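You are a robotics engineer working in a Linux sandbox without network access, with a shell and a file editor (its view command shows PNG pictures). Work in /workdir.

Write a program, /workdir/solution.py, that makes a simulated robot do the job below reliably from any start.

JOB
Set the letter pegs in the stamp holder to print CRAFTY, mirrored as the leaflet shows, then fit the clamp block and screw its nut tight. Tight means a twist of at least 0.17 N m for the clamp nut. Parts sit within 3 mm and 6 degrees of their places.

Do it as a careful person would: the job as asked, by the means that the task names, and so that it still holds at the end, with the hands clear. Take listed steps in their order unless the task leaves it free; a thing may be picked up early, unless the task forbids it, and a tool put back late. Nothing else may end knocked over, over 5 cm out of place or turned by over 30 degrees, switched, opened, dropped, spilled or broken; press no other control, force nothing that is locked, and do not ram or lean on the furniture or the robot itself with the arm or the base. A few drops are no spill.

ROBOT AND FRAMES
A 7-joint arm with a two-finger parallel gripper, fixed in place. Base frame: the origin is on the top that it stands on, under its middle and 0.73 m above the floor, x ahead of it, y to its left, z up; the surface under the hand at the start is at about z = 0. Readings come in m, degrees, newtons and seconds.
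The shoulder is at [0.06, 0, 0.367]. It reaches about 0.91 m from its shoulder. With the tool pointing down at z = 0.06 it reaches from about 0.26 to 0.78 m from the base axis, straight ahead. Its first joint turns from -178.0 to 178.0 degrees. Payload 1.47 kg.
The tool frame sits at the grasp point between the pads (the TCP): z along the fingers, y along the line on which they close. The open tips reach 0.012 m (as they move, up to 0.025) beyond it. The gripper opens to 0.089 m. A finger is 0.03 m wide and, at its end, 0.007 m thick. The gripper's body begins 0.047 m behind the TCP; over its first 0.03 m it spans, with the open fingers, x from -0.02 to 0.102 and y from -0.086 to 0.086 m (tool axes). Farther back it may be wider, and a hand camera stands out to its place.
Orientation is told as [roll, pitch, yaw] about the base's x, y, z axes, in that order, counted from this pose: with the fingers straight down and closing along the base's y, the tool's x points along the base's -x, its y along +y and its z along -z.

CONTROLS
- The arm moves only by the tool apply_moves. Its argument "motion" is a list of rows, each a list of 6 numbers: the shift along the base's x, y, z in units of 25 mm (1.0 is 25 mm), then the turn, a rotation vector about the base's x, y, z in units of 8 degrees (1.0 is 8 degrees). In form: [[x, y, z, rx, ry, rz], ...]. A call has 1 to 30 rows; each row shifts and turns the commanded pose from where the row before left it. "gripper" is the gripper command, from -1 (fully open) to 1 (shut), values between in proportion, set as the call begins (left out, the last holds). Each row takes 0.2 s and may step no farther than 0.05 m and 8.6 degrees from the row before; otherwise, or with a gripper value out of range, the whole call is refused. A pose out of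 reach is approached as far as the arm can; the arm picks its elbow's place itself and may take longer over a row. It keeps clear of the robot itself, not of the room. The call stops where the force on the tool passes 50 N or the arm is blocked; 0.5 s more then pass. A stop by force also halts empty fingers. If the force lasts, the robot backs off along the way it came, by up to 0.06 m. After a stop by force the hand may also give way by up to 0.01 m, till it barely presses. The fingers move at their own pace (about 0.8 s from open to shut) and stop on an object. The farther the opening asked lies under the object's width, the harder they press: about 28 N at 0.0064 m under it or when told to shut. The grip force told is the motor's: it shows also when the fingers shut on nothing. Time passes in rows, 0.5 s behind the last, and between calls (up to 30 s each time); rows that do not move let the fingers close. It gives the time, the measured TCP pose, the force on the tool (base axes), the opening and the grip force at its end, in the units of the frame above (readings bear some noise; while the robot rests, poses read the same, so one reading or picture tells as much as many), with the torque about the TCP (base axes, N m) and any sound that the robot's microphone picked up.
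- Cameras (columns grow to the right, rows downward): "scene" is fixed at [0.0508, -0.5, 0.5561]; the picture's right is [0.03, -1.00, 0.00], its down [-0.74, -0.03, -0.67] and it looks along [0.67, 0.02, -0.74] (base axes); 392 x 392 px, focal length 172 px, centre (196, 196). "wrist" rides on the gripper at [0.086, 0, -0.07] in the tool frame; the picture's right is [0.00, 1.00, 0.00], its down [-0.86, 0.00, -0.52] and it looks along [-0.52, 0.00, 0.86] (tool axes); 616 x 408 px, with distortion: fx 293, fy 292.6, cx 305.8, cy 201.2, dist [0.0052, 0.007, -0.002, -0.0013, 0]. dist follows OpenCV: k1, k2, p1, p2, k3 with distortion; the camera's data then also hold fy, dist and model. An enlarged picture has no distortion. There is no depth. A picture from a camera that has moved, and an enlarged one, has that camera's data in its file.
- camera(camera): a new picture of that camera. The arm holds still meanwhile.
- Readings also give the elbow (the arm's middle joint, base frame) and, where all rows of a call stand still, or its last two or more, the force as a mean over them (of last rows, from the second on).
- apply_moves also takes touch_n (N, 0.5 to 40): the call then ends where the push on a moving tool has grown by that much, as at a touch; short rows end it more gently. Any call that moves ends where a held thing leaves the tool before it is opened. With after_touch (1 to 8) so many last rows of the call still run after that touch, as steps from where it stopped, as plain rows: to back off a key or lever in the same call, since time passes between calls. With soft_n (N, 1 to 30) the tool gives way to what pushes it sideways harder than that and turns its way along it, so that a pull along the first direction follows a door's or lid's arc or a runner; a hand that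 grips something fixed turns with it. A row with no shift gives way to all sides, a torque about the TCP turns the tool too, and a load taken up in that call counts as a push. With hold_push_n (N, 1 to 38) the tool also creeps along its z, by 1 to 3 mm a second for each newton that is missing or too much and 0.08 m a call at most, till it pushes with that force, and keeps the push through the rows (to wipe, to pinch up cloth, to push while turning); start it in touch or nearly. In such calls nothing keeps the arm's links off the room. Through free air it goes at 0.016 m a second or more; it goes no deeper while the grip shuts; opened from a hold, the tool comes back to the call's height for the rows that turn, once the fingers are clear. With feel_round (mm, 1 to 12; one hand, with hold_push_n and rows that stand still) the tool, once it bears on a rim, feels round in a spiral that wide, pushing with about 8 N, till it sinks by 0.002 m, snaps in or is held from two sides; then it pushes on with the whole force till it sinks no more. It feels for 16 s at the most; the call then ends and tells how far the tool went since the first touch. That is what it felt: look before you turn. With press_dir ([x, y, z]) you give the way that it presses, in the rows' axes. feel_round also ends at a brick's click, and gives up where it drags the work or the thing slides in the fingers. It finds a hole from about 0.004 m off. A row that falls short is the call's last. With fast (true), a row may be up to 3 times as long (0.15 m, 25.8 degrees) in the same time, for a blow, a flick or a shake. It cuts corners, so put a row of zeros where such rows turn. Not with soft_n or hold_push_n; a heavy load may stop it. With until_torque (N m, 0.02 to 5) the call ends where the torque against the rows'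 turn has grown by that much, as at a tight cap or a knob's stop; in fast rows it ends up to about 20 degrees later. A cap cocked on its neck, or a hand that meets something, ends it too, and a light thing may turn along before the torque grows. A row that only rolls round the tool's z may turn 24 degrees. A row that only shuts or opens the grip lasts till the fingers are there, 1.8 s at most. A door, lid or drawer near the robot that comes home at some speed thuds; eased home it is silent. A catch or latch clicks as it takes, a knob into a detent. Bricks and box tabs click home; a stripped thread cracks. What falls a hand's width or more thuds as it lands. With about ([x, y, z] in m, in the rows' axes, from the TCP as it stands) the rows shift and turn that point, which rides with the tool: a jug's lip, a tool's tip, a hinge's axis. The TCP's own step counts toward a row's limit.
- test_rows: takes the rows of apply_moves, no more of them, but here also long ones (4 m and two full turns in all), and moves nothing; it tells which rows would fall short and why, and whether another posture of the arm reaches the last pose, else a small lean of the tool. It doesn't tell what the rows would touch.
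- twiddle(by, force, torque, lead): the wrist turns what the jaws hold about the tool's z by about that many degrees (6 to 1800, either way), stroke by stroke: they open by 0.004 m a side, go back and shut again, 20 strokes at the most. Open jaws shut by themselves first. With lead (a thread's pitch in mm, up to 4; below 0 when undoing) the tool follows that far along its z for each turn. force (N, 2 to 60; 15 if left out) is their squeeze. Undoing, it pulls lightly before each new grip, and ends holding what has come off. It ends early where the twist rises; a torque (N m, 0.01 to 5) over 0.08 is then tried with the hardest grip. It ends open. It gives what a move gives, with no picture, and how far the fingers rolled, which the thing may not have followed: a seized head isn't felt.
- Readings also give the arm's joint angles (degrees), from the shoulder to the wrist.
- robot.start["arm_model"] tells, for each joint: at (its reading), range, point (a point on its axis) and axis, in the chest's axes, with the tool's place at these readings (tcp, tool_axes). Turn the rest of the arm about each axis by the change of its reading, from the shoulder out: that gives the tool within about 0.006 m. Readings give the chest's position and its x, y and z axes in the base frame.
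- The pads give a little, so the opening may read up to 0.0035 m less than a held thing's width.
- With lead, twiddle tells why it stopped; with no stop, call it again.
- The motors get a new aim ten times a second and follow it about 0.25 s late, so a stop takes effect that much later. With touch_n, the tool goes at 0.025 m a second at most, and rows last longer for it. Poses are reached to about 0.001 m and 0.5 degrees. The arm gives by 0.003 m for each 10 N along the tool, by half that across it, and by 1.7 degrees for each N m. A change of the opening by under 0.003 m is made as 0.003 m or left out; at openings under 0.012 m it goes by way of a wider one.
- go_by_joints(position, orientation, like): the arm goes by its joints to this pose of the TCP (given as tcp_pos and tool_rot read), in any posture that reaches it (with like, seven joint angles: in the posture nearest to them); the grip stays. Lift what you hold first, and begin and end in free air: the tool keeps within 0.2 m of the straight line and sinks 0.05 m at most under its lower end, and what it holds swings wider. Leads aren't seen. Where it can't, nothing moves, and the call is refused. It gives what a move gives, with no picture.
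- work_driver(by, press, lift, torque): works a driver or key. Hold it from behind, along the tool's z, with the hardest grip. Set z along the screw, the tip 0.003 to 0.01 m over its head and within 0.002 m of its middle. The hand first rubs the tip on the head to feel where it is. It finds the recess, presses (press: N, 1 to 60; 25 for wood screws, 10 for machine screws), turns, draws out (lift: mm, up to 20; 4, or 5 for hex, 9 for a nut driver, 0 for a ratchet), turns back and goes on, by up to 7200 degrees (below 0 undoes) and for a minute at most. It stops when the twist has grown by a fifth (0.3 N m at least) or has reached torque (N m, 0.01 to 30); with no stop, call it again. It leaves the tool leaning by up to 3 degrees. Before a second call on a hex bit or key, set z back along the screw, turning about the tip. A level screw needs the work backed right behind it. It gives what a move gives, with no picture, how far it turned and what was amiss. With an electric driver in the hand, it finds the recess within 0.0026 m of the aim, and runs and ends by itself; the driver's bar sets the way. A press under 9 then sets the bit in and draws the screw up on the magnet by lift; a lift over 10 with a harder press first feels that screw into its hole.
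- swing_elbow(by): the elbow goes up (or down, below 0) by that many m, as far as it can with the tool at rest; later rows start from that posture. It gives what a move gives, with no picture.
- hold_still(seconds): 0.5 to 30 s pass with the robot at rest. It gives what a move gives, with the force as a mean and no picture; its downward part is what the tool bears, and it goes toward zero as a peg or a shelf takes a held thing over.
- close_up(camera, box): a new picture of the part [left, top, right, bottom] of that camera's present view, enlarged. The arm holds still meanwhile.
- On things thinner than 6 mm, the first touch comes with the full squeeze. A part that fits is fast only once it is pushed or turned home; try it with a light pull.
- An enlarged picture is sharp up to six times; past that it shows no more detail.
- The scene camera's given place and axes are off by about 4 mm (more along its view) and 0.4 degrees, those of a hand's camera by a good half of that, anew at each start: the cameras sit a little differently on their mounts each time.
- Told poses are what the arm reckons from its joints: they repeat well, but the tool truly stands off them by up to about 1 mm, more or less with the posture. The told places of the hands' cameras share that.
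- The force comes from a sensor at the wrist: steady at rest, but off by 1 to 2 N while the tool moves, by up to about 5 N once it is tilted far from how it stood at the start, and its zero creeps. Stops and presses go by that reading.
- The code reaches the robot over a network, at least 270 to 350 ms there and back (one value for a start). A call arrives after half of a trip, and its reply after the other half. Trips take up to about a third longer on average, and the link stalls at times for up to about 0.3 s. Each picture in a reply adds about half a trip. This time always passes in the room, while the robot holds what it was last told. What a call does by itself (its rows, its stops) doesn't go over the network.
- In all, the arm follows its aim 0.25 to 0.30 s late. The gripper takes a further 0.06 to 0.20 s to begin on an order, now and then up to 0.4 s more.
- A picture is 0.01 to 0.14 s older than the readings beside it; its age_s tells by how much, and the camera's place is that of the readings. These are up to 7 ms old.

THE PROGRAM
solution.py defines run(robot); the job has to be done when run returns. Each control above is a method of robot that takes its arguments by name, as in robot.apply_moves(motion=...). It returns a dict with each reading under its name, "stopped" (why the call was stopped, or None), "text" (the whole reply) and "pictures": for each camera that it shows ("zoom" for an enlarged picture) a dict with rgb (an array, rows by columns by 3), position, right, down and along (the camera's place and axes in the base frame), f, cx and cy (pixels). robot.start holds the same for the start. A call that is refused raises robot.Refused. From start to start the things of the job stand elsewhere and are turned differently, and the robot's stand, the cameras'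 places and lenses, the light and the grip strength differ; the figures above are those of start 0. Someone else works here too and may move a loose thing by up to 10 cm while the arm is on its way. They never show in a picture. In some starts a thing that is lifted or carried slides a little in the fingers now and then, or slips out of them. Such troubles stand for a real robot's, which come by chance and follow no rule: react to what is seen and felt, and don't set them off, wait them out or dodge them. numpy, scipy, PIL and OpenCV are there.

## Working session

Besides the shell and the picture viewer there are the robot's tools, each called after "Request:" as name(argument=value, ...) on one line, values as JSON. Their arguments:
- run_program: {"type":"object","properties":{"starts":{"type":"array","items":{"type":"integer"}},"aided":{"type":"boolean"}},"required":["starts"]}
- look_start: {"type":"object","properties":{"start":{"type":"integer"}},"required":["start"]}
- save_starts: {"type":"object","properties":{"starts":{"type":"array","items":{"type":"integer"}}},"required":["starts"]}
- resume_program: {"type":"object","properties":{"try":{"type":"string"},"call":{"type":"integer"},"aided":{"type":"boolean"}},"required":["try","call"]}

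Start 0 reads:
t: 0.0
tcp_pos: [0.3578, -0.3904, 0.3442]
tool_rot: [0.0, 0.0, 0.0]
force: [0.0, 0.0, 0.0]
ft_torque: [0.0, 0.0, 0.0]
gripper_width: 0.0888
finger_force: 0.2
joint angles: [-52.2, 3.4, -0.5, 110.0, 0.1, 66.5, 127.2]
elbow: [0.103, -0.0562, 0.656]
chest position: [-0.0, 0.0, 0.367]
chest axes: [[1.0, 0.0004, 0.0], [-0.0004, 1.0, 0.0], [0.0, 0.0, 1.0]]
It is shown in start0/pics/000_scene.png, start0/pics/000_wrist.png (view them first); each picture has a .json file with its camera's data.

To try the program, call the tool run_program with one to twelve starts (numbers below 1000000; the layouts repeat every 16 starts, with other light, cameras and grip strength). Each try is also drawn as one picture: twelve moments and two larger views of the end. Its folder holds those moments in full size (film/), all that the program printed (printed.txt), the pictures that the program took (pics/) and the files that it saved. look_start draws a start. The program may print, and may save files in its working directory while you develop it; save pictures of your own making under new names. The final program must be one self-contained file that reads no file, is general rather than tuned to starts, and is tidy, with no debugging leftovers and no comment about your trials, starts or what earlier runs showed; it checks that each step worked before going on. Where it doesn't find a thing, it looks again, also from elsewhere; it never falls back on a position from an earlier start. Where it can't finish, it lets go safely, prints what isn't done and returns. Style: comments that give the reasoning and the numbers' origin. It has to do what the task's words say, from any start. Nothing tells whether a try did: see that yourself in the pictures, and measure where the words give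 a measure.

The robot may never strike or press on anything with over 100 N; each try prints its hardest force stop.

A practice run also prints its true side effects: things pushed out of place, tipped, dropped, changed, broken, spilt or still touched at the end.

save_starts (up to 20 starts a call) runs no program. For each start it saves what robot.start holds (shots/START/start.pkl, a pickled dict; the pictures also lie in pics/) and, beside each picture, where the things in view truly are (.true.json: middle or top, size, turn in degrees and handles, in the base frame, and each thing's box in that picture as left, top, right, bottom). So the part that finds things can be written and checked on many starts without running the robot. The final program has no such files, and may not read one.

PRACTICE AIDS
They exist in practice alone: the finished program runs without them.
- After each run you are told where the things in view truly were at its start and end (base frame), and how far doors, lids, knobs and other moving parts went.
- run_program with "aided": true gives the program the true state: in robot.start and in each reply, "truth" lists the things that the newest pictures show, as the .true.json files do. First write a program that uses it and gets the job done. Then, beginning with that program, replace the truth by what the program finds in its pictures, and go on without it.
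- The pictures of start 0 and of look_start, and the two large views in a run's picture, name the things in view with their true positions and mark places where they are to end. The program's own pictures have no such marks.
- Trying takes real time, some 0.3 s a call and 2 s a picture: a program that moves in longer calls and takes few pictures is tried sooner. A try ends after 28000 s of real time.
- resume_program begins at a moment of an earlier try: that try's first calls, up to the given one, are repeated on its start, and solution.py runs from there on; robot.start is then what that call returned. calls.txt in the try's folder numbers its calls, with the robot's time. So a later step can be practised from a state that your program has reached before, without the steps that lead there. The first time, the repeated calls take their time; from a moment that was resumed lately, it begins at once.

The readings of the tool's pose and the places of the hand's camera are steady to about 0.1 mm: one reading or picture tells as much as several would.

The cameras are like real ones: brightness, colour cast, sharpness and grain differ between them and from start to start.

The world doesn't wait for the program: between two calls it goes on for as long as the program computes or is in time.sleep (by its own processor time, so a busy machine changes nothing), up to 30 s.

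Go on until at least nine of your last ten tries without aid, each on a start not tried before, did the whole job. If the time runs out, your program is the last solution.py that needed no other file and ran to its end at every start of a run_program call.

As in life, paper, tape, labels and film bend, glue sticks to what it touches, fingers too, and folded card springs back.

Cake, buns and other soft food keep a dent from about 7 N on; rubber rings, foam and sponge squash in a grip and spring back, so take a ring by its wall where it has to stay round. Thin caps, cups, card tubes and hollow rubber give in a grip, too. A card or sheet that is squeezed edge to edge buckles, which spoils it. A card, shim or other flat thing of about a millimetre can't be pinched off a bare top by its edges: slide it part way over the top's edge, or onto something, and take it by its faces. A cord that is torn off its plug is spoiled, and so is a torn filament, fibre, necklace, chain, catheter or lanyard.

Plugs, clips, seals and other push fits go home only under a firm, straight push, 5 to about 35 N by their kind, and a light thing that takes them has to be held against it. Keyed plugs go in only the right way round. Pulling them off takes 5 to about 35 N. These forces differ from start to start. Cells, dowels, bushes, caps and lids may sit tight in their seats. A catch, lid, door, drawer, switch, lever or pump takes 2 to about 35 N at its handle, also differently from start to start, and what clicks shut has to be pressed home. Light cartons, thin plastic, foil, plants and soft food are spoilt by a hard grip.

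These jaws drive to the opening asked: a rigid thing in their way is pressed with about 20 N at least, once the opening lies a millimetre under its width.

```bash
cd /workdir; ls -laR . | head -50; cat start0/pics/*.json; nproc; free -g; python3 -V
```

```text
.:
total 16
drwxr-xr-x  4 agent agent 4096 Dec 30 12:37 .
drwxr-xr-x 22 root  root  4096 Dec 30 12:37 ..
drwxr-xr-x  2 agent agent 4096 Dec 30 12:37 pics
drwxr-xr-x  3 agent agent 4096 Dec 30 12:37 start0

./pics:
total 8
drwxr-xr-x 2 agent agent 4096 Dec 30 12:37 .
drwxr-xr-x 4 agent agent 4096 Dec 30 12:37 ..

./start0:
total 12
drwxr-xr-x 3 agent agent 4096 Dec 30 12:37 .
drwxr-xr-x 4 agent agent 4096 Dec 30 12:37 ..
drwxr-xr-x 2 agent agent 4096 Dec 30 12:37 pics

./start0/pics:
total 656
drwxr-xr-x 2 agent agent   4096 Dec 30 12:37 .
drwxr-xr-x 3 agent agent   4096 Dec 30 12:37 ..
-rw-r--r-- 1 agent agent    196 Jan  1  1970 000_scene.json
-rw-r--r-- 1 agent agent 260755 Jan  1  1970 000_scene.png
-rw-r--r-- 1 agent agent    273 Jan  1  1970 000_wrist.json
-rw-r--r-- 1 agent agent 389999 Jan  1  1970 000_wrist.png
{"position": [0.0508, -0.5, 0.5561], "right": [0.0346, -0.9994, 0.0], "down": [-0.7422, -0.0257, -0.6697], "along": [0.6693, 0.0232, -0.7427], "f": 172.3, "cx": 196.0, "cy": 196.0, "age_s": 0.091}{"position": [0.2715, -0.3904, 0.4152], "right": [-0.0015, 1.0, 0.0004], "down": [0.8551, 0.0011, 0.5185], "along": [0.5185, 0.0011, -0.8551], "f": 293.0, "cx": 305.8, "cy": 201.2, "fy": 292.6, "dist": [0.0052, 0.007, -0.002, -0.0013, 0], "model": "radial", "age_s": 0.024}2
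               total        used        free      shared  buff/cache   available
Mem:               3           0           3           0           0           3
Swap:              0           0           0
Python 3.13.15
```

View /workdir/start0/pics/000_scene.png

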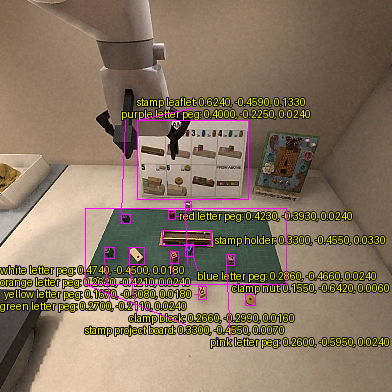

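View /workdir/start0/pics/000_wrist.png

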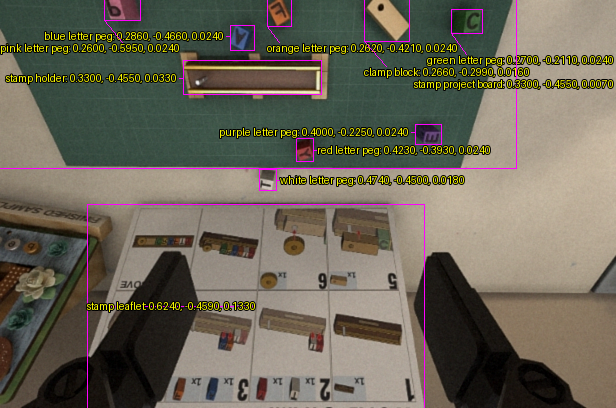

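Request:
save_starts(starts=[0,1,2,3,4,5,6,7,8,9,10,11,12,13,14,15])

```text
shots/0: start.pkl, pics/000_scene.true.json, pics/000_wrist.true.json
shots/1: start.pkl, pics/000_scene.true.json, pics/000_wrist.true.json
shots/2: start.pkl, pics/000_scene.true.json, pics/000_wrist.true.json
shots/3: start.pkl, pics/000_scene.true.json, pics/000_wrist.true.json
shots/4: start.pkl, pics/000_scene.true.json, pics/000_wrist.true.json
shots/5: start.pkl, pics/000_scene.true.json, pics/000_wrist.true.json
shots/6: start.pkl, pics/000_scene.true.json, pics/000_wrist.true.json
shots/7: start.pkl, pics/000_scene.true.json, pics/000_wrist.true.json
shots/8: start.pkl, pics/000_scene.true.json, pics/000_wrist.true.json
shots/9: start.pkl, pics/000_scene.true.json, pics/000_wrist.true.json
shots/10: start.pkl, pics/000_scene.true.json, pics/000_wrist.true.json
shots/11: start.pkl, pics/000_scene.true.json, pics/000_wrist.true.json
shots/12: start.pkl, pics/000_scene.true.json, pics/000_wrist.true.json
shots/13: start.pkl, pics/000_scene.true.json, pics/000_wrist.true.json
shots/14: start.pkl, pics/000_scene.true.json, pics/000_wrist.true.json
shots/15: start.pkl, pics/000_scene.true.json, pics/000_wrist.true.json
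```

```bash
cd /workdir; ls -R . | head -60
```

```text
.:
pics
shots
start0

./pics:

./shots:
0
1
10
11
12
13
14
15
2
3
4
5
6
7
8
9

./shots/0:
pics
start.pkl

./shots/0/pics:
000_scene.json
000_scene.png
000_scene.true.json
000_wrist.json
000_wrist.png
000_wrist.true.json

./shots/1:
pics
start.pkl

./shots/1/pics:
000_scene.json
000_scene.png
000_scene.true.json
000_wrist.json
000_wrist.png
000_wrist.true.json

./shots/10:
pics
start.pkl

./shots/10/pics:
000_scene.json
000_scene.png
000_scene.true.json
000_wrist.json
000_wrist.png
000_wrist.true.json
```

```bash
cd /workdir; cat shots/0/pics/000_scene.true.json; echo; cat shots/0/pics/000_wrist.true.json; echo; python3 -c "
import pickle
d=pickle.load(open('shots/0/start.pkl','rb'))
for k,v in d.items():
    if k=='pictures':
        for c,p in v.items(): print(c,{a:(b if a!='rgb' else b.shape) for a,b in p.items()})
    else: print(k,v)
"
```

```text
{"time_s": 0.0, "things": [{"name": "red letter peg", "centre": [0.423, -0.393, 0.024], "size": [0.016, 0.02, 0.036], "yaw": 19.0, "tilt": 0, "foot_top_z": [0.006, 0.042], "box": [168, 210, 175, 219]}, {"name": "white letter peg", "centre": [0.474, -0.45, 0.018], "size": [0.016, 0.02, 0.036], "yaw": 168.0, "tilt": 0, "foot_top_z": [0.0, 0.036], "box": [185, 201, 191, 210]}, {"name": "orange letter peg", "centre": [0.262, -0.421, 0.024], "size": [0.016, 0.02, 0.036], "yaw": 118.0, "tilt": 0, "foot_top_z": [0.006, 0.042], "box": [170, 251, 178, 263]}, {"name": "blue letter peg", "centre": [0.286, -0.466, 0.024], "size": [0.016, 0.02, 0.036], "yaw": -115.0, "tilt": 0, "foot_top_z": [0.006, 0.042], "box": [185, 244, 193, 256]}, {"name": "yellow letter peg", "centre": [0.167, -0.508, 0.018], "size": [0.016, 0.02, 0.036], "yaw": 116.0, "tilt": 0, "foot_top_z": [0.0, 0.036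], "box": [198, 286, 206, 299]}, {"name": "green letter peg", "centre": [0.27, -0.211, 0.024], "size": [0.016, 0.02, 0.036], "yaw": -82.0, "tilt": 0, "foot_top_z": [0.006, 0.042], "box": [104, 247, 114, 258]}, {"name": "clamp block", "centre": [0.266, -0.299, 0.016], "size": [0.05, 0.02, 0.02], "yaw": -130.0, "tilt": 0, "foot_top_z": [0.006, 0.026], "box": [129, 247, 144, 264]}, {"name": "clamp nut", "centre": [0.155, -0.642, 0.006], "size": [0.025, 0.025, 0.012], "yaw": -39.0, "tilt": 0, "foot_top_z": [0.0, 0.012], "box": [245, 294, 255, 305]}, {"name": "stamp holder", "centre": [0.33, -0.455, 0.033], "size": [0.164, 0.036, 0.053], "yaw": -90.0, "tilt": 0, "foot_top_z": [0.006, 0.059], "box": [162, 230, 211, 245]}, {"name": "stamp project board", "centre": [0.33, -0.455, 0.007], "size": [0.6, 0.26, 0.014], "yaw": -90.0, "tilt": 0, "foot_top_z": [0.0, 0.014], "box": [85, 208, 286, 284]}, {"name": "purple letter peg", "centre": [0.4, -0.225, 0.024], "size": [0.016, 0.02, 0.036], "yaw": 0.0, "tilt": 0, "foot_top_z": [0.006, 0.042], "box": [121, 214, 130, 223]}, {"name": "stamp leaflet", "centre": [0.624, -0.459, 0.133], "size": [0.42, 0.193, 0.265], "yaw": -90.0, "tilt": 0, "foot_top_z": [0.0, 0.265], "box": [137, 120, 248, 199]}, {"name": "pink letter peg", "centre": [0.26, -0.595, 0.024], "size": [0.016, 0.02, 0.036], "yaw": -90.0, "tilt": 0, "foot_top_z": [0.006, 0.042], "box": [226, 254, 234, 265]}]}
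{"time_s": 0.0, "things": [{"name": "red letter peg", "centre": [0.423, -0.393, 0.024], "size": [0.016, 0.02, 0.036], "yaw": 19.0, "tilt": 0, "foot_top_z": [0.006, 0.042], "box": [296, 138, 313, 161]}, {"name": "white letter peg", "centre": [0.474, -0.45, 0.018], "size": [0.016, 0.02, 0.036], "yaw": 168.0, "tilt": 0, "foot_top_z": [0.0, 0.036], "box": [259, 169, 276, 190]}, {"name": "orange letter peg", "centre": [0.262, -0.421, 0.024], "size": [0.016, 0.02, 0.036], "yaw": 118.0, "tilt": 0, "foot_top_z": [0.006, 0.042], "box": [267, -2, 291, 26]}, {"name": "blue letter peg", "centre": [0.286, -0.466, 0.024], "size": [0.016, 0.02, 0.036], "yaw": -115.0, "tilt": 0, "foot_top_z": [0.006, 0.042], "box": [230, 25, 254, 50]}, {"name": "yellow letter peg", "centre": [0.167, -0.508, 0.018], "size": [0.016, 0.02, 0.036], "yaw": 116.0, "tilt": 0, "foot_top_z": [0.0, 0.036]}, {"name": "green letter peg", "centre": [0.27, -0.211, 0.024], "size": [0.016, 0.02, 0.036], "yaw": -82.0, "tilt": 0, "foot_top_z": [0.006, 0.042], "box": [451, 9, 482, 33]}, {"name": "clamp block", "centre": [0.266, -0.299, 0.016], "size": [0.05, 0.02, 0.02], "yaw": -130.0, "tilt": 0, "foot_top_z": [0.006, 0.026], "box": [364, -8, 409, 41]}, {"name": "clamp nut", "centre": [0.155, -0.642, 0.006], "size": [0.025, 0.025, 0.012], "yaw": -39.0, "tilt": 0, "foot_top_z": [0.0, 0.012]}, {"name": "stamp holder", "centre": [0.33, -0.455, 0.033], "size": [0.164, 0.036, 0.053], "yaw": -90.0, "tilt": 0, "foot_top_z": [0.006, 0.059], "box": [183, 60, 321, 94]}, {"name": "stamp project board", "centre": [0.33, -0.455, 0.007], "size": [0.6, 0.26, 0.014], "yaw": -90.0, "tilt": 0, "foot_top_z": [0.0, 0.014], "box": [-17, -14, 516, 168]}, {"name": "purple letter peg", "centre": [0.4, -0.225, 0.024], "size": [0.016, 0.02, 0.036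], "yaw": 0.0, "tilt": 0, "foot_top_z": [0.006, 0.042], "box": [415, 124, 441, 144]}, {"name": "stamp leaflet", "centre": [0.624, -0.459, 0.133], "size": [0.42, 0.193, 0.265], "yaw": -90.0, "tilt": 0, "foot_top_z": [0.0, 0.265], "box": [87, 204, 424, 411]}, {"name": "pink letter peg", "centre": [0.26, -0.595, 0.024], "size": [0.016, 0.02, 0.036], "yaw": -90.0, "tilt": 0, "foot_top_z": [0.006, 0.042], "box": [104, -4, 140, 20]}]}
stopped None
text t: 0.0
tcp_pos: [0.3578, -0.3904, 0.3442]
tool_rot: [0.0, 0.0, 0.0]
force: [0.0, 0.0, 0.0]
ft_torque: [0.0, 0.0, 0.0]
gripper_width: 0.0888
finger_force: 0.2
joint angles: [-52.2, 3.4, -0.5, 110.0, 0.1, 66.5, 127.2]
elbow: [0.103, -0.0562, 0.656]
chest position: [-0.0, 0.0, 0.367]
chest axes: [[1.0, 0.0004, 0.0], [-0.0004, 1.0, 0.0], [0.0, 0.0, 1.0]]
t 0.0
tcp_pos [0.3578, -0.3904, 0.3442]
tool_rot [0.0, 0.0, 0.0]
force [0.0, 0.0, 0.0]
ft_torque [0.0, 0.0, 0.0]
gripper_width 0.0888
finger_force 0.2
joint angles [-52.2, 3.4, -0.5, 110.0, 0.1, 66.5, 127.2]
elbow [0.103, -0.0562, 0.656]
chest position [-0.0, 0.0, 0.367]
chest axes [[1.0, 0.0004, 0.0], [-0.0004, 1.0, 0.0], [0.0, 0.0, 1.0]]
scene {'position': array([ 0.0508, -0.5   ,  0.5561]), 'right': array([ 0.0346, -0.9994,  0.    ]), 'down': array([-0.7422, -0.0257, -0.6697]), 'along': array([ 0.6693,  0.0232, -0.7427]), 'f': 172.3, 'cx': 196.0, 'cy': 196.0, 'age_s': 0.091, 'rgb': (392, 392, 3)}
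wrist {'position': array([ 0.2715, -0.3904,  0.4152]), 'right': array([-1.5e-03,  1.0e+00,  4.0e-04]), 'down': array([0.8551, 0.0011, 0.5185]), 'along': array([ 0.5185,  0.0011, -0.8551]), 'f': 293.0, 'cx': 305.8, 'cy': 201.2, 'fy': 292.6, 'dist': array([ 0.0052,  0.007 , -0.002 , -0.0013,  0.    ]), 'model': 'radial', 'age_s': 0.024, 'rgb': (408, 616, 3)}
arm_model {'at': [-52.24, 3.44, -0.48, 110.03, 0.07, 66.54, 127.25], 'range': [[-175.0, 175.0], [-116.0, 118.0], [-175.0, 175.0], [-3.0, 181.0], [-175.0, 175.0], [-95.0, 178.0], [-175.0, 175.0]], 'point': [[0.06, 0.0, 0.0], [0.06, 0.0, 0.0], [0.0708, -0.0139, 0.2925], [0.1025, -0.0556, 0.2894], [0.3115, -0.3301, 0.224], [0.3115, -0.3301, 0.224], [0.3575, -0.3906, 0.127]], 'axis': [[0.0, 0.0, 1.0], [0.7906, 0.6124, 0.0], [0.0367, -0.0474, 0.9982], [0.7957, 0.6057, -0.0005], [0.5554, -0.7299, -0.3983], [0.796, 0.6054, 0.0006], [0.0003, 0.0005, -1.0]], 'slides': [False, False, False, False, False, False, False], 'tcp': [0.3576, -0.3905, -0.0228], 'tool_axes': [[-1.0, -0.0001, -0.0003], [-0.0001, 1.0, 0.0005], [0.0003, 0.0005, -1.0]]}
```

Request:
look_start(start=1)

```text
t: 0.0
tcp_pos: [0.1792, -0.4082, 0.3182]
tool_rot: [0.0, 0.0, 0.0]
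force: [0.0, 0.0, 0.0]
ft_torque: [0.0, 0.0, 0.0]
gripper_width: 0.0888
finger_force: 0.1
joint angles: [-77.6, -7.8, 3.7, 126.9, 0.6, 60.8, 105.8]
elbow: [0.0661, -0.011, 0.6641]
chest position: [0.0001, -0.0001, 0.3669]
chest axes: [[1.0, 0.0004, 0.0], [-0.0004, 1.0, 0.0], [0.0, 0.0, 1.0]]
pictures: runs/002_start1/pics/000_scene.png, runs/002_start1/pics/000_wrist.png
```

View /workdir/runs/002_start1/pics/000_scene.png

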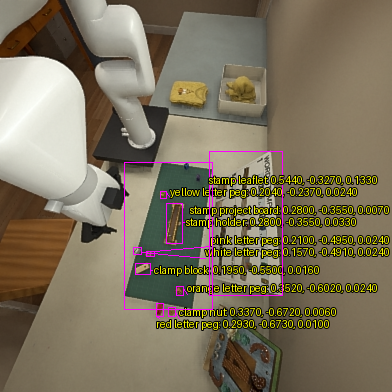

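View /workdir/runs/002_start1/pics/000_wrist.png

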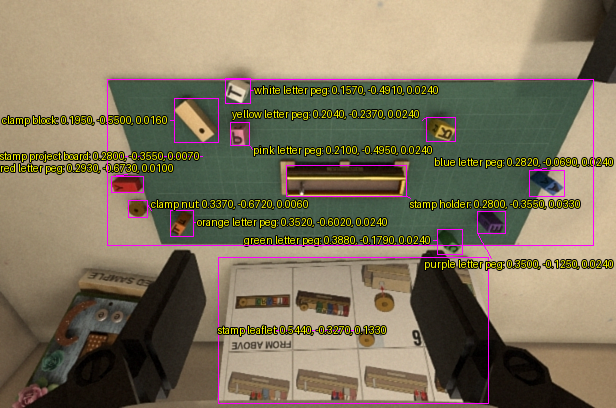

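```bash
cd /workdir; python3 -c "
import json,pickle
for s in range(16):
    d=pickle.load(open(f'shots/{s}/start.pkl','rb'))
    print('==',s,d['tcp_pos'],d['tool_rot'],d['joint angles'],d['pictures']['scene']['position'],d['pictures']['scene']['along'])
    t=json.load(open(f'shots/{s}/pics/000_scene.true.json'))
    for x in sorted(t['things'],key=lambda x:x['name']): print('  ',x['name'],x['centre'],x['yaw'],x['tilt'], x['size'] if 'peg' not in x['name'] else '', {k:v for k,v in x.items() if k not in ('name','centre','yaw','tilt','size','foot_top_z','box')})
" | head -130
```

```text
== 0 [0.3578, -0.3904, 0.3442] [0.0, 0.0, 0.0] [-52.2, 3.4, -0.5, 110.0, 0.1, 66.5, 127.2] [ 0.0508 -0.5     0.5561] [ 0.6693  0.0232 -0.7427]
   blue letter peg [0.286, -0.466, 0.024] -115.0 0  {}
   clamp block [0.266, -0.299, 0.016] -130.0 0 [0.05, 0.02, 0.02] {}
   clamp nut [0.155, -0.642, 0.006] -39.0 0 [0.025, 0.025, 0.012] {}
   green letter peg [0.27, -0.211, 0.024] -82.0 0  {}
   orange letter peg [0.262, -0.421, 0.024] 118.0 0  {}
   pink letter peg [0.26, -0.595, 0.024] -90.0 0  {}
   purple letter peg [0.4, -0.225, 0.024] 0.0 0  {}
   red letter peg [0.423, -0.393, 0.024] 19.0 0  {}
   stamp holder [0.33, -0.455, 0.033] -90.0 0 [0.164, 0.036, 0.053] {}
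   stamp leaflet [0.624, -0.459, 0.133] -90.0 0 [0.42, 0.193, 0.265] {}
   stamp project board [0.33, -0.455, 0.007] -90.0 0 [0.6, 0.26, 0.014] {}
   white letter peg [0.474, -0.45, 0.018] 168.0 0  {}
   yellow letter peg [0.167, -0.508, 0.018] 116.0 0  {}
== 1 [0.1792, -0.4082, 0.3182] [0.0, 0.0, 0.0] [-77.6, -7.8, 3.7, 126.9, 0.6, 60.8, 105.8] [ 0.3999 -0.4996  0.7159] [-0.0607  0.3599 -0.931 ]
   blue letter peg [0.282, -0.069, 0.024] -34.0 0  {}
   clamp block [0.195, -0.55, 0.016] 34.0 0 [0.05, 0.02, 0.02] {}
   clamp nut [0.337, -0.672, 0.006] 24.0 0 [0.025, 0.025, 0.012] {}
   green letter peg [0.388, -0.179, 0.024] 149.0 0  {}
   orange letter peg [0.352, -0.602, 0.024] -128.0 0  {}
   pink letter peg [0.21, -0.495, 0.024] -90.0 0  {}
   purple letter peg [0.35, -0.125, 0.024] 0.0 0  {}
   red letter peg [0.293, -0.673, 0.01] -180.0 90  {}
   stamp holder [0.28, -0.355, 0.033] -90.0 0 [0.164, 0.036, 0.053] {}
   stamp leaflet [0.544, -0.327, 0.133] -87.0 0 [0.42, 0.193, 0.265] {}
   stamp project board [0.28, -0.355, 0.007] -90.0 0 [0.6, 0.26, 0.014] {}
   white letter peg [0.157, -0.491, 0.024] 155.0 0  {}
   yellow letter peg [0.204, -0.237, 0.024] -16.0 0  {}
== 2 [-0.0344, -0.4732, 0.3353] [0.0, 0.0, 0.0] [-100.5, 2.1, -0.9, 113.1, 0.1, 64.7, 78.6] [ 0.3995 -0.6494  0.556 ] [-0.4154  0.4895 -0.7667]
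   blue letter peg [0.188, -0.325, 0.024] -22.0 0  {}
   clamp block [0.385, -0.301, 0.01] -85.0 90 [0.05, 0.02, 0.02] {}
   clamp nut [0.15, -0.385, 0.012] 139.0 0 [0.025, 0.025, 0.012] {}
   green letter peg [0.285, -0.5, 0.024] 143.0 0  {}
   orange letter peg [0.328, -0.481, 0.024] -20.0 0  {}
   pink letter peg [0.16, -0.545, 0.024] -90.0 0  {}
   red letter peg [0.122, -0.558, 0.024] 54.0 0  {}
   stamp holder [0.23, -0.405, 0.033] -90.0 0 [0.164, 0.036, 0.053] {}
   stamp project board [0.23, -0.405, 0.007] -90.0 0 [0.6, 0.26, 0.014] {}
   white letter peg [0.198, -0.162, 0.024] 171.0 0  {}
   yellow letter peg [0.35, -0.614, 0.024] -36.0 0  {}
== 3 [0.4431, 0.1329, 0.2851] [-0.1, 0.0, -0.1] [94.0, -28.3, -68.7, 132.7, -30.1, 62.0, -136.8] [ 0.2206 -0.649   0.5566] [ 0.4629  0.7765 -0.4275]
   blue letter peg [0.625, 0.073, 0.01] -70.0 90  {}
   clamp block [0.71, -0.14, 0.016] -36.0 0 [0.05, 0.02, 0.02] {}
   clamp nut [0.571, 0.032, 0.012] 62.0 0 [0.025, 0.025, 0.012] {}
   green letter peg [0.432, -0.103, 0.024] -115.0 0  {}
   orange letter peg [0.669, -0.154, 0.024] 134.0 0  {}
   pink letter peg [0.569, -0.202, 0.024] -45.0 0  {}
   purple letter peg [0.407, 0.159, 0.024] 45.0 0  {}
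   red letter peg [0.747, -0.062, 0.018] -26.0 0  {}
   stamp holder [0.52, -0.053, 0.033] -45.0 0 [0.164, 0.036, 0.053] {}
   stamp leaflet [0.718, 0.145, 0.133] -45.0 0 [0.42, 0.193, 0.265] {}
   stamp project board [0.52, -0.053, 0.007] -45.0 0 [0.6, 0.26, 0.014] {}
   white letter peg [0.431, 0.042, 0.024] 1.0 0  {}
   yellow letter peg [0.842, -0.24, 0.018] 128.0 0  {}
== 4 [0.4546, -0.0877, 0.3264] [0.0, 0.0, 0.1] [-101.3, -53.9, 67.7, 126.0, 48.7, 84.4, 127.4] [0.3998 0.4989 0.5553] [-0.1771 -0.923  -0.3417]
   blue letter peg [0.39, -0.073, 0.024] 59.0 0  {}
   clamp block [0.249, -0.093, 0.016] 6.0 0 [0.05, 0.02, 0.02] {}
   orange letter peg [0.108, -0.29, 0.018] -81.0 0  {}
   purple letter peg [0.35, -0.075, 0.024] 0.0 0  {}
   red letter peg [0.446, -0.447, 0.018] -4.0 0  {}
   stamp holder [0.28, -0.305, 0.033] -90.0 0 [0.164, 0.036, 0.053] {}
   stamp leaflet [0.572, -0.333, 0.133] -91.0 0 [0.42, 0.193, 0.265] {}
   stamp project board [0.28, -0.305, 0.007] -90.0 0 [0.6, 0.26, 0.014] {}
   white letter peg [0.405, -0.14, 0.024] -59.0 0  {}
== 5 [0.4819, -0.2303, 0.2664] [0.0, 0.0, 0.0] [-31.1, 5.9, 2.5, 120.3, -0.4, 53.8, 151.7] [ 0.2206 -0.4996  0.556 ] [ 0.4539  0.2662 -0.8504]
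   blue letter peg [0.375, -0.303, 0.024] -56.0 0  {}
   clamp block [0.299, -0.133, 0.016] 83.0 0 [0.05, 0.02, 0.02] {}
   clamp nut [0.188, -0.45, 0.012] 178.0 0 [0.025, 0.025, 0.012] {}
   green letter peg [0.366, -0.264, 0.024] -56.0 0  {}
   orange letter peg [0.219, -0.325, 0.024] -121.0 0  {}
   purple letter peg [0.35, -0.175, 0.024] 0.0 0  {}
   red letter peg [0.382, -0.652, 0.024] -150.0 0  {}
   stamp holder [0.28, -0.405, 0.033] -90.0 0 [0.164, 0.036, 0.053] {}
   stamp leaflet [0.567, -0.363, 0.133] -93.0 0 [0.42, 0.193, 0.265] {}
   stamp project board [0.28, -0.405, 0.007] -90.0 0 [0.6, 0.26, 0.014] {}
   white letter peg [0.352, -0.507, 0.024] -151.0 0  {}
   yellow letter peg [0.389, -0.531, 0.024] -59.0 0  {}
== 6 [0.4179, -0.2616, 0.3136] [0.0, -0.1, 0.0] [-0.4, -5.0, -34.9, 123.8, -3.3, 60.3, 146.4] [ 0.3997 -0.4998  0.7158] [-0.2847  0.163  -0.9447]
   blue letter peg [0.393, -0.241, 0.024] 51.0 0  {}
   clamp block [0.342, -0.194, 0.016] -122.0 0 [0.05, 0.02, 0.02] {}
   clamp nut [0.206, -0.345, 0.012] 10.0 0 [0.025, 0.025, 0.012] {}
   green letter peg [0.411, -0.46, 0.024] -151.0 0  {}
   orange letter peg [0.428, -0.401, 0.024] 34.0 0  {}
   pink letter peg [0.26, -0.495, 0.024] -90.0 0  {}
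   purple letter peg [0.4, -0.125, 0.024] 0.0 0  {}
   red letter peg [0.48, -0.653, 0.018] 167.0 0  {}
   stamp holder [0.33, -0.355, 0.033] -90.0 0 [0.164, 0.036, 0.053] {}
   stamp leaflet [0.593, -0.353, 0.133] -90.0 0 [0.42, 0.193, 0.265] {}
   stamp project board [0.33, -0.355, 0.007] -90.0 0 [0.6, 0.26, 0.014] {}
   white letter peg [0.355, -0.134, 0.024] -129.0 0  {}
   yellow letter peg [0.261, -0.32, 0.024] 39.0 0  {}
== 7 [0.4275, 0.0744, 0.3385] [-0.1, 0.0, 0.0] [87.1, -45.6, -59.9, 131.0, -39.0, 79.2, -134.5] [0.0503 0.4995 0.716 ] [ 0.2911 -0.4448 -0.847 ]
   clamp block [0.384, 0.183, 0.014] 113.0 8 [0.05, 0.02, 0.02] {}
   clamp nut [0.203, 0.464, 0.01] -170.0 41 [0.025, 0.025, 0.012] {}
   green letter peg [0.359, 0.394, 0.024] 109.0 0  {}
   orange letter peg [0.562, 0.445, 0.018] 20.0 0  {}
   pink letter peg [0.345, 0.26, 0.024] 0.0 0  {}
   red letter peg [0.373, 0.293, 0.024] 69.0 0  {}
   yellow letter peg [0.443, 0.205, 0.024] -110.0 0  {}
== 8 [0.0845, -0.4808, 0.2758] [-0.1, 0.0, 0.1] [-85.0, 5.3, -2.1, 119.4, 0.2, 55.2, 92.7] [ 0.3994 -0.4998  0.716 ] [-0.5179  0.1917 -0.8337]
   blue letter peg [0.408, -0.343, 0.024] -117.0 0  {}
   clamp block [0.305, -0.18, 0.016] 105.0 0 [0.05, 0.02, 0.02] {}
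   clamp nut [0.279, -0.664, 0.006] 23.0 0 [0.025, 0.025, 0.012] {}
   green letter peg [0.13, -0.315, 0.008] -46.0 90  {}
   orange letter peg [0.18, -0.357, 0.024] -4.0 0  {}
   pink letter peg [0.21, -0.445, 0.024] -90.0 0  {}
   red letter peg [0.106, -0.57, 0.018] 41.0 0  {}
   stamp holder [0.28, -0.305, 0.033] -90.0 0 [0.164, 0.036, 0.053] {}
   stamp project board [0.28, -0.305, 0.007] -90.0 0 [0.6, 0.26, 0.014] {}
   white letter peg [0.289, -0.08, 0.024] -32.0 0  {}
   yellow letter peg [0.348, -0.412, 0.024] 34.0 0  {}
== 9 [0.0755, -0.3739, 0.262] [0.0, 0.0, 0.0] [-92.9, -13.5, 5.1, 142.4, 1.6, 51.0, 91.1] [ 0.3996 -0.4996  0.5559] [-0.3224  0.3238 -0.8895]
   blue letter peg [0.427, -0.391, 0.024] -4.0 0  {}
   clamp block [0.438, -0.196, 0.016] -25.0 0 [0.05, 0.02, 0.02] {}
   clamp nut [0.337, -0.481, 0.012] 53.0 0 [0.025, 0.025, 0.012] {}
   green letter peg [0.283, -0.15, 0.024] 160.0 0  {}
   orange letter peg [0.21, -0.572, 0.024] 61.0 0  {}
   pink letter peg [0.26, -0.445, 0.024] -90.0 0  {}
   red letter peg [0.458, -0.545, 0.024] 78.0 0  {}
   stamp holder [0.33, -0.305, 0.033] -90.0 0 [0.164, 0.036, 0.053] {}
   stamp project board [0.33, -0.305, 0.007] -90.0 0 [0.6, 0.26, 0.014] {}
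   white letter peg [0.422, -0.33, 0.024] 35.0 0  {}
   yellow letter peg [0.444, -0.272, 0.024] 99.0 0  {}
== 10 [0.462, -0.0297, 0.2907] [0.0, 0.0, 0.0] [73.7, -34.4, -69.5, 132.1, -35.4, 66.0, -155.9] [0.2202 0.4992 0.716 ] [ 0.1196 -0.6223 -0.7736]
   purple letter peg [0.4, -0.075, 0.024] 0.0 0  {}
   red letter peg [0.382, -0.244, 0.024] 116.0 0  {}
   stamp holder [0.33, -0.305, 0.033] -90.0 0 [0.164, 0.036, 0.053] {}
   stamp leaflet [0.618, -0.232, 0.133] -89.0 0 [0.42, 0.193, 0.265] {}
   stamp project board [0.33, -0.305, 0.007] -90.0 0 [0.6, 0.26, 0.014] {}
   white letter peg [0.441, -0.325, 0.024] 63.0 0  {}
```

```bash
cd /workdir; python3 -c "
import json,pickle,numpy as np
for s in range(16):
    d=pickle.load(open(f'shots/{s}/start.pkl','rb'))
    T={}
    for c in ('scene','wrist'):
        for x in json.load(open(f'shots/{s}/pics/000_{c}.true.json'))['things']: T[x['name']]=x
    h=T.get('stamp holder')
    print('==',s,d['tcp_pos'],d['tool_rot'], h and (h['centre'],h['yaw']))
    for n,x in sorted(T.items()):
        c=np.array(x['centre'])
        loc=''
        if h:
            a=np.radians(h['yaw']); v=c-np.array(h['centre']); loc=np.round([v[0]*np.cos(a)+v[1]*np.sin(a),-v[0]*np.sin(a)+v[1]*np.cos(a)],3)
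        if 'board' in n or 'holder' in n: continue
        print('  ',n[:12].ljust(12),x['centre'],x['yaw'],x['tilt'],'r=%.2f'%np.hypot(c[0],c[1]),loc, '<<<' if x['tilt'] else '')
"
```

```text
== 0 [0.3578, -0.3904, 0.3442] [0.0, 0.0, 0.0] ([0.33, -0.455, 0.033], -90.0)
   blue letter  [0.286, -0.466, 0.024] -115.0 0 r=0.55 [ 0.011 -0.044] 
   clamp block  [0.266, -0.299, 0.016] -130.0 0 r=0.40 [-0.156 -0.064] 
   clamp nut    [0.155, -0.642, 0.006] -39.0 0 r=0.66 [ 0.187 -0.175] 
   green letter [0.27, -0.211, 0.024] -82.0 0 r=0.34 [-0.244 -0.06 ] 
   orange lette [0.262, -0.421, 0.024] 118.0 0 r=0.50 [-0.034 -0.068] 
   pink letter  [0.26, -0.595, 0.024] -90.0 0 r=0.65 [ 0.14 -0.07] 
   purple lette [0.4, -0.225, 0.024] 0.0 0 r=0.46 [-0.23  0.07] 
   red letter p [0.423, -0.393, 0.024] 19.0 0 r=0.58 [-0.062  0.093] 
   stamp leafle [0.624, -0.459, 0.133] -90.0 0 r=0.77 [0.004 0.294] 
   white letter [0.474, -0.45, 0.018] 168.0 0 r=0.65 [-0.005  0.144] 
   yellow lette [0.167, -0.508, 0.018] 116.0 0 r=0.53 [ 0.053 -0.163] 
== 1 [0.1792, -0.4082, 0.3182] [0.0, 0.0, 0.0] ([0.28, -0.355, 0.033], -90.0)
   blue letter  [0.282, -0.069, 0.024] -34.0 0 r=0.29 [-0.286  0.002] 
   clamp block  [0.195, -0.55, 0.016] 34.0 0 r=0.58 [ 0.195 -0.085] 
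   clamp nut    [0.337, -0.672, 0.006] 24.0 0 r=0.75 [0.317 0.057] 
   green letter [0.388, -0.179, 0.024] 149.0 0 r=0.43 [-0.176  0.108] 
   orange lette [0.352, -0.602, 0.024] -128.0 0 r=0.70 [0.247 0.072] 
   pink letter  [0.21, -0.495, 0.024] -90.0 0 r=0.54 [ 0.14 -0.07] 
   purple lette [0.35, -0.125, 0.024] 0.0 0 r=0.37 [-0.23  0.07] 
   red letter p [0.293, -0.673, 0.01] -180.0 90 r=0.73 [0.318 0.013] <<<
   stamp leafle [0.544, -0.327, 0.133] -87.0 0 r=0.63 [-0.028  0.264] 
   white letter [0.157, -0.491, 0.024] 155.0 0 r=0.52 [ 0.136 -0.123] 
   yellow lette [0.204, -0.237, 0.024] -16.0 0 r=0.31 [-0.118 -0.076] 
== 2 [-0.0344, -0.4732, 0.3353] [0.0, 0.0, 0.0] ([0.23, -0.405, 0.033], -90.0)
   blue letter  [0.188, -0.325, 0.024] -22.0 0 r=0.38 [-0.08  -0.042] 
   clamp block  [0.385, -0.301, 0.01] -85.0 90 r=0.49 [-0.104  0.155] <<<
   clamp nut    [0.15, -0.385, 0.012] 139.0 0 r=0.41 [-0.02 -0.08] 
   green letter [0.285, -0.5, 0.024] 143.0 0 r=0.58 [0.095 0.055] 
   orange lette [0.328, -0.481, 0.024] -20.0 0 r=0.58 [0.076 0.098] 
   pink letter  [0.16, -0.545, 0.024] -90.0 0 r=0.57 [ 0.14 -0.07] 
   red letter p [0.122, -0.558, 0.024] 54.0 0 r=0.57 [ 0.153 -0.108] 
   white letter [0.198, -0.162, 0.024] 171.0 0 r=0.26 [-0.243 -0.032] 
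   yellow lette [0.35, -0.614, 0.024] -36.0 0 r=0.71 [0.209 0.12 ] 
== 3 [0.4431, 0.1329, 0.2851] [-0.1, 0.0, -0.1] ([0.52, -0.053, 0.033], -45.0)
   blue letter  [0.625, 0.073, 0.01] -70.0 90 r=0.63 [-0.015  0.163] <<<
   clamp block  [0.71, -0.14, 0.016] -36.0 0 r=0.72 [0.196 0.073] 
   clamp nut    [0.571, 0.032, 0.012] 62.0 0 r=0.57 [-0.024  0.096] 
   green letter [0.432, -0.103, 0.024] -115.0 0 r=0.44 [-0.027 -0.098] 
   orange lette [0.669, -0.154, 0.024] 134.0 0 r=0.69 [0.177 0.034] 
   pink letter  [0.569, -0.202, 0.024] -45.0 0 r=0.60 [ 0.14  -0.071] 
   purple lette [0.407, 0.159, 0.024] 45.0 0 r=0.44 [-0.23  0.07] 
   red letter p [0.747, -0.062, 0.018] -26.0 0 r=0.75 [0.167 0.154] 
   stamp leafle [0.718, 0.145, 0.133] -45.0 0 r=0.73 [0.   0.28] 
   white letter [0.431, 0.042, 0.024] 1.0 0 r=0.43 [-0.13   0.004] 
   yellow lette [0.842, -0.24, 0.018] 128.0 0 r=0.88 [0.36  0.095] 
== 4 [0.4546, -0.0877, 0.3264] [0.0, 0.0, 0.1] ([0.28, -0.305, 0.033], -90.0)
   blue letter  [0.39, -0.073, 0.024] 59.0 0 r=0.40 [-0.232  0.11 ] 
   clamp block  [0.249, -0.093, 0.016] 6.0 0 r=0.27 [-0.212 -0.031] 
   orange lette [0.108, -0.29, 0.018] -81.0 0 r=0.31 [-0.015 -0.172] 
   purple lette [0.35, -0.075, 0.024] 0.0 0 r=0.36 [-0.23  0.07] 
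   red letter p [0.446, -0.447, 0.018] -4.0 0 r=0.63 [0.142 0.166] 
   stamp leafle [0.572, -0.333, 0.133] -91.0 0 r=0.66 [0.028 0.292] 
   white letter [0.405, -0.14, 0.024] -59.0 0 r=0.43 [-0.165  0.125] 
== 5 [0.4819, -0.2303, 0.2664] [0.0, 0.0, 0.0] ([0.28, -0.405, 0.033], -90.0)
   blue letter  [0.375, -0.303, 0.024] -56.0 0 r=0.48 [-0.102  0.095] 
   clamp block  [0.299, -0.133, 0.016] 83.0 0 r=0.33 [-0.272  0.019] 
   clamp nut    [0.188, -0.45, 0.012] 178.0 0 r=0.49 [ 0.045 -0.092] 
   green letter [0.366, -0.264, 0.024] -56.0 0 r=0.45 [-0.141  0.086] 
   orange lette [0.219, -0.325, 0.024] -121.0 0 r=0.39 [-0.08  -0.061] 
   purple lette [0.35, -0.175, 0.024] 0.0 0 r=0.39 [-0.23  0.07] 
   red letter p [0.382, -0.652, 0.024] -150.0 0 r=0.76 [0.247 0.102] 
   stamp leafle [0.567, -0.363, 0.133] -93.0 0 r=0.67 [-0.042  0.287] 
   white letter [0.352, -0.507, 0.024] -151.0 0 r=0.62 [0.102 0.072] 
   yellow lette [0.389, -0.531, 0.024] -59.0 0 r=0.66 [0.126 0.109] 
== 6 [0.4179, -0.2616, 0.3136] [0.0, -0.1, 0.0] ([0.33, -0.355, 0.033], -90.0)
   blue letter  [0.393, -0.241, 0.024] 51.0 0 r=0.46 [-0.114  0.063] 
   clamp block  [0.342, -0.194, 0.016] -122.0 0 r=0.39 [-0.161  0.012] 
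   clamp nut    [0.206, -0.345, 0.012] 10.0 0 r=0.40 [-0.01  -0.124] 
   green letter [0.411, -0.46, 0.024] -151.0 0 r=0.62 [0.105 0.081] 
   orange lette [0.428, -0.401, 0.024] 34.0 0 r=0.59 [0.046 0.098] 
   pink letter  [0.26, -0.495, 0.024] -90.0 0 r=0.56 [ 0.14 -0.07] 
   purple lette [0.4, -0.125, 0.024] 0.0 0 r=0.42 [-0.23  0.07] 
   red letter p [0.48, -0.653, 0.018] 167.0 0 r=0.81 [0.298 0.15 ] 
   stamp leafle [0.593, -0.353, 0.133] -90.0 0 r=0.69 [-0.002  0.263] 
   white letter [0.355, -0.134, 0.024] -129.0 0 r=0.38 [-0.221  0.025] 
   yellow lette [0.261, -0.32, 0.024] 39.0 0 r=0.41 [-0.035 -0.069] 
== 7 [0.4275, 0.0744, 0.3385] [-0.1, 0.0, 0.0] None
   clamp block  [0.384, 0.183, 0.014] 113.0 8 r=0.43  <<<
   clamp nut    [0.203, 0.464, 0.01] -170.0 41 r=0.51  <<<
   green letter [0.359, 0.394, 0.024] 109.0 0 r=0.53  
   orange lette [0.562, 0.445, 0.018] 20.0 0 r=0.72  
   pink letter  [0.345, 0.26, 0.024] 0.0 0 r=0.43  
   red letter p [0.373, 0.293, 0.024] 69.0 0 r=0.47  
   yellow lette [0.443, 0.205, 0.024] -110.0 0 r=0.49  
== 8 [0.0845, -0.4808, 0.2758] [-0.1, 0.0, 0.1] ([0.28, -0.305, 0.033], -90.0)
   blue letter  [0.408, -0.343, 0.024] -117.0 0 r=0.53 [0.038 0.128] 
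   clamp block  [0.305, -0.18, 0.016] 105.0 0 r=0.35 [-0.125  0.025] 
   clamp nut    [0.279, -0.664, 0.006] 23.0 0 r=0.72 [ 0.359 -0.001] 
   green letter [0.13, -0.315, 0.008] -46.0 90 r=0.34 [ 0.01 -0.15] <<<
   orange lette [0.18, -0.357, 0.024] -4.0 0 r=0.40 [ 0.052 -0.1  ] 
   pink letter  [0.21, -0.445, 0.024] -90.0 0 r=0.49 [ 0.14 -0.07] 
   red letter p [0.106, -0.57, 0.018] 41.0 0 r=0.58 [ 0.265 -0.174] 
   white letter [0.289, -0.08, 0.024] -32.0 0 r=0.30 [-0.225  0.009] 
   yellow lette [0.348, -0.412, 0.024] 34.0 0 r=0.54 [0.107 0.068] 
== 9 [0.0755, -0.3739, 0.262] [0.0, 0.0, 0.0] ([0.33, -0.305, 0.033], -90.0)
   blue letter  [0.427, -0.391, 0.024] -4.0 0 r=0.58 [0.086 0.097] 
   clamp block  [0.438, -0.196, 0.016] -25.0 0 r=0.48 [-0.109  0.108] 
   clamp nut    [0.337, -0.481, 0.012] 53.0 0 r=0.59 [0.176 0.007] 
   green letter [0.283, -0.15, 0.024] 160.0 0 r=0.32 [-0.155 -0.047] 
   orange lette [0.21, -0.572, 0.024] 61.0 0 r=0.61 [ 0.267 -0.12 ] 
   pink letter  [0.26, -0.445, 0.024] -90.0 0 r=0.52 [ 0.14 -0.07] 
   red letter p [0.458, -0.545, 0.024] 78.0 0 r=0.71 [0.24  0.128] 
   white letter [0.422, -0.33, 0.024] 35.0 0 r=0.54 [0.025 0.092] 
   yellow lette [0.444, -0.272, 0.024] 99.0 0 r=0.52 [-0.033  0.114] 
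== 10 [0.462, -0.0297, 0.2907] [0.0, 0.0, 0.0] ([0.33, -0.305, 0.033], -90.0)
   purple lette [0.4, -0.075, 0.024] 0.0 0 r=0.41 [-0.23  0.07] 
   red letter p [0.382, -0.244, 0.024] 116.0 0 r=0.45 [-0.061  0.052] 
   stamp leafle [0.618, -0.232, 0.133] -89.0 0 r=0.66 [-0.073  0.288] 
   white letter [0.441, -0.325, 0.024] 63.0 0 r=0.55 [0.02  0.111] 
== 11 [0.1211, -0.3976, 0.3207] [0.0, 0.1, 0.2] ([0.33, -0.355, 0.033], -90.0)
   blue letter  [0.359, -0.015, 0.008] 143.0 90 r=0.36 [-0.34   0.029] <<<
   clamp block  [0.233, -0.538, 0.016] 36.0 0 r=0.59 [ 0.183 -0.097] 
   clamp nut    [0.298, -0.663, 0.007] -158.0 12 r=0.73 [ 0.308 -0.032] <<<
   green letter [0.354, -0.167, 0.024] 16.0 0 r=0.39 [-0.188  0.024] 
   orange lette [0.44, -0.453, 0.024] 33.0 0 r=0.63 [0.098 0.11 ] 
   pink letter  [0.26, -0.495, 0.024] -90.0 0 r=0.56 [ 0.14 -0.07] 
   red letter p [0.358, -0.605, 0.024] 124.0 0 r=0.70 [0.25  0.028] 
   white letter [0.266, -0.275, 0.024] -78.0 0 r=0.38 [-0.08  -0.064] 
   yellow lette [0.421, -0.573, 0.024] -37.0 0 r=0.71 [0.218 0.091] 
== 12 [-0.0419, -0.4231, 0.2944] [0.1, 0.0, 0.0] ([0.23, -0.405, 0.033], -90.0)
   blue letter  [0.141, -0.373, 0.024] -124.0 0 r=0.40 [-0.032 -0.089] 
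   clamp block  [0.279, -0.365, 0.016] 105.0 0 r=0.46 [-0.04   0.049] 
   clamp nut    [0.32, -0.495, 0.012] 13.0 0 r=0.59 [0.09 0.09] 
   green letter [0.387, -0.292, 0.008] 6.0 90 r=0.48 [-0.113  0.157] <<<
   orange lette [0.321, -0.225, 0.024] -70.0 0 r=0.39 [-0.18   0.091] 
   pink letter  [0.16, -0.545, 0.024] -90.0 0 r=0.57 [ 0.14 -0.07] 
   red letter p [0.187, -0.661, 0.024] 55.0 0 r=0.69 [ 0.256 -0.043] 
   white letter [0.145, -0.487, 0.024] 27.0 0 r=0.51 [ 0.082 -0.085] 
   yellow lette [0.298, -0.739, 0.008] 75.0 90 r=0.80 [0.334 0.068] <<<
== 13 [0.443, -0.0235, 0.3404] [0.0, -0.1, -0.1] ([0.395, -0.33, 0.033], -180.0)
   blue letter  [0.338, -0.243, 0.024] -144.0 0 r=0.42 [ 0.057 -0.087] 
   clamp block  [0.521, -0.162, 0.01] 27.0 0 r=0.55 [-0.126 -0.168] 
   green letter [0.462, -0.229, 0.024] 133.0 0 r=0.52 [-0.067 -0.101] 
   yellow lette [0.506, -0.388, 0.024] -102.0 0 r=0.64 [-0.111  0.058] 
== 14 [0.157, 0.4551, 0.2982] [0.0, 0.0, -0.2] ([0.305, 0.33, 0.033], 0.0)
   blue letter  [-0.025, 0.274, 0.008] -160.0 90 r=0.28 [-0.33  -0.056] <<<
   clamp block  [0.543, 0.267, 0.016] 96.0 0 r=0.61 [ 0.238 -0.063] 
   clamp nut    [0.341, 0.486, 0.006] 82.0 0 r=0.59 [0.036 0.156] 
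   green letter [0.301, 0.231, 0.024] -35.0 0 r=0.38 [-0.004 -0.099] 
   orange lette [0.405, 0.391, 0.024] 159.0 0 r=0.56 [0.1   0.061] 
   pink letter  [0.445, 0.26, 0.024] 0.0 0 r=0.52 [ 0.14 -0.07] 
   purple lette [0.075, 0.4, 0.024] 90.0 0 r=0.41 [-0.23  0.07] 
   red letter p [0.672, 0.373, 0.018] -36.0 0 r=0.77 [0.367 0.043] 
   stamp leafle [0.252, 0.613, 0.133] 0.0 0 r=0.66 [-0.053  0.283] 
   white letter [0.122, 0.428, 0.024] -115.0 0 r=0.45 [-0.183  0.098] 
   yellow lette [0.333, 0.43, 0.024] 112.0 0 r=0.54 [0.028 0.1  ] 
== 15 [0.1486, -0.4465, 0.2627] [0.0, 0.1, 0.0] ([0.28, -0.305, 0.033], -90.0)
   blue letter  [0.232, -0.05, 0.024] 101.0 0 r=0.24 [-0.255 -0.048] 
   clamp block  [0.176, -0.446, 0.016] -91.0 0 r=0.48 [ 0.141 -0.104] 
   clamp nut    [0.235, -0.674, 0.006] -171.0 0 r=0.71 [ 0.369 -0.045] 
   green letter [0.386, -0.349, 0.024] -144.0 0 r=0.52 [0.044 0.106] 
   orange lette [0.215, -0.193, 0.024] 11.0 0 r=0.29 [-0.112 -0.065] 
   pink letter  [0.21, -0.445, 0.024] -90.0 0 r=0.49 [ 0.14 -0.07] 
   red letter p [0.437, -0.545, 0.018] -96.0 0 r=0.70 [0.24  0.157] 
   white letter [0.322, -0.195, 0.024] 41.0 0 r=0.38 [-0.11   0.042] 
   yellow lette [0.124, -0.281, 0.018] 131.0 0 r=0.31 [-0.024 -0.156] 
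```

```bash
cd /workdir; python3 -c "
from PIL import Image
for k in range(2):
    W=Image.new('RGB',(392*4,392*2))
    for i in range(8):
        W.paste(Image.open(f'shots/{k*8+i}/pics/000_scene.png'),((i%4)*392,(i//4)*392))
    W.save(f'pics/scenes{k}.png')
for k in range(2):
    W=Image.new('RGB',(616*3,408*3))
    for i in range(8):
        W.paste(Image.open(f'shots/{k*8+i}/pics/000_wrist.png'),((i%3)*616,(i//3)*408))
    W.save(f'pics/wrists{k}.png')
"
```

```text
(no output)
```

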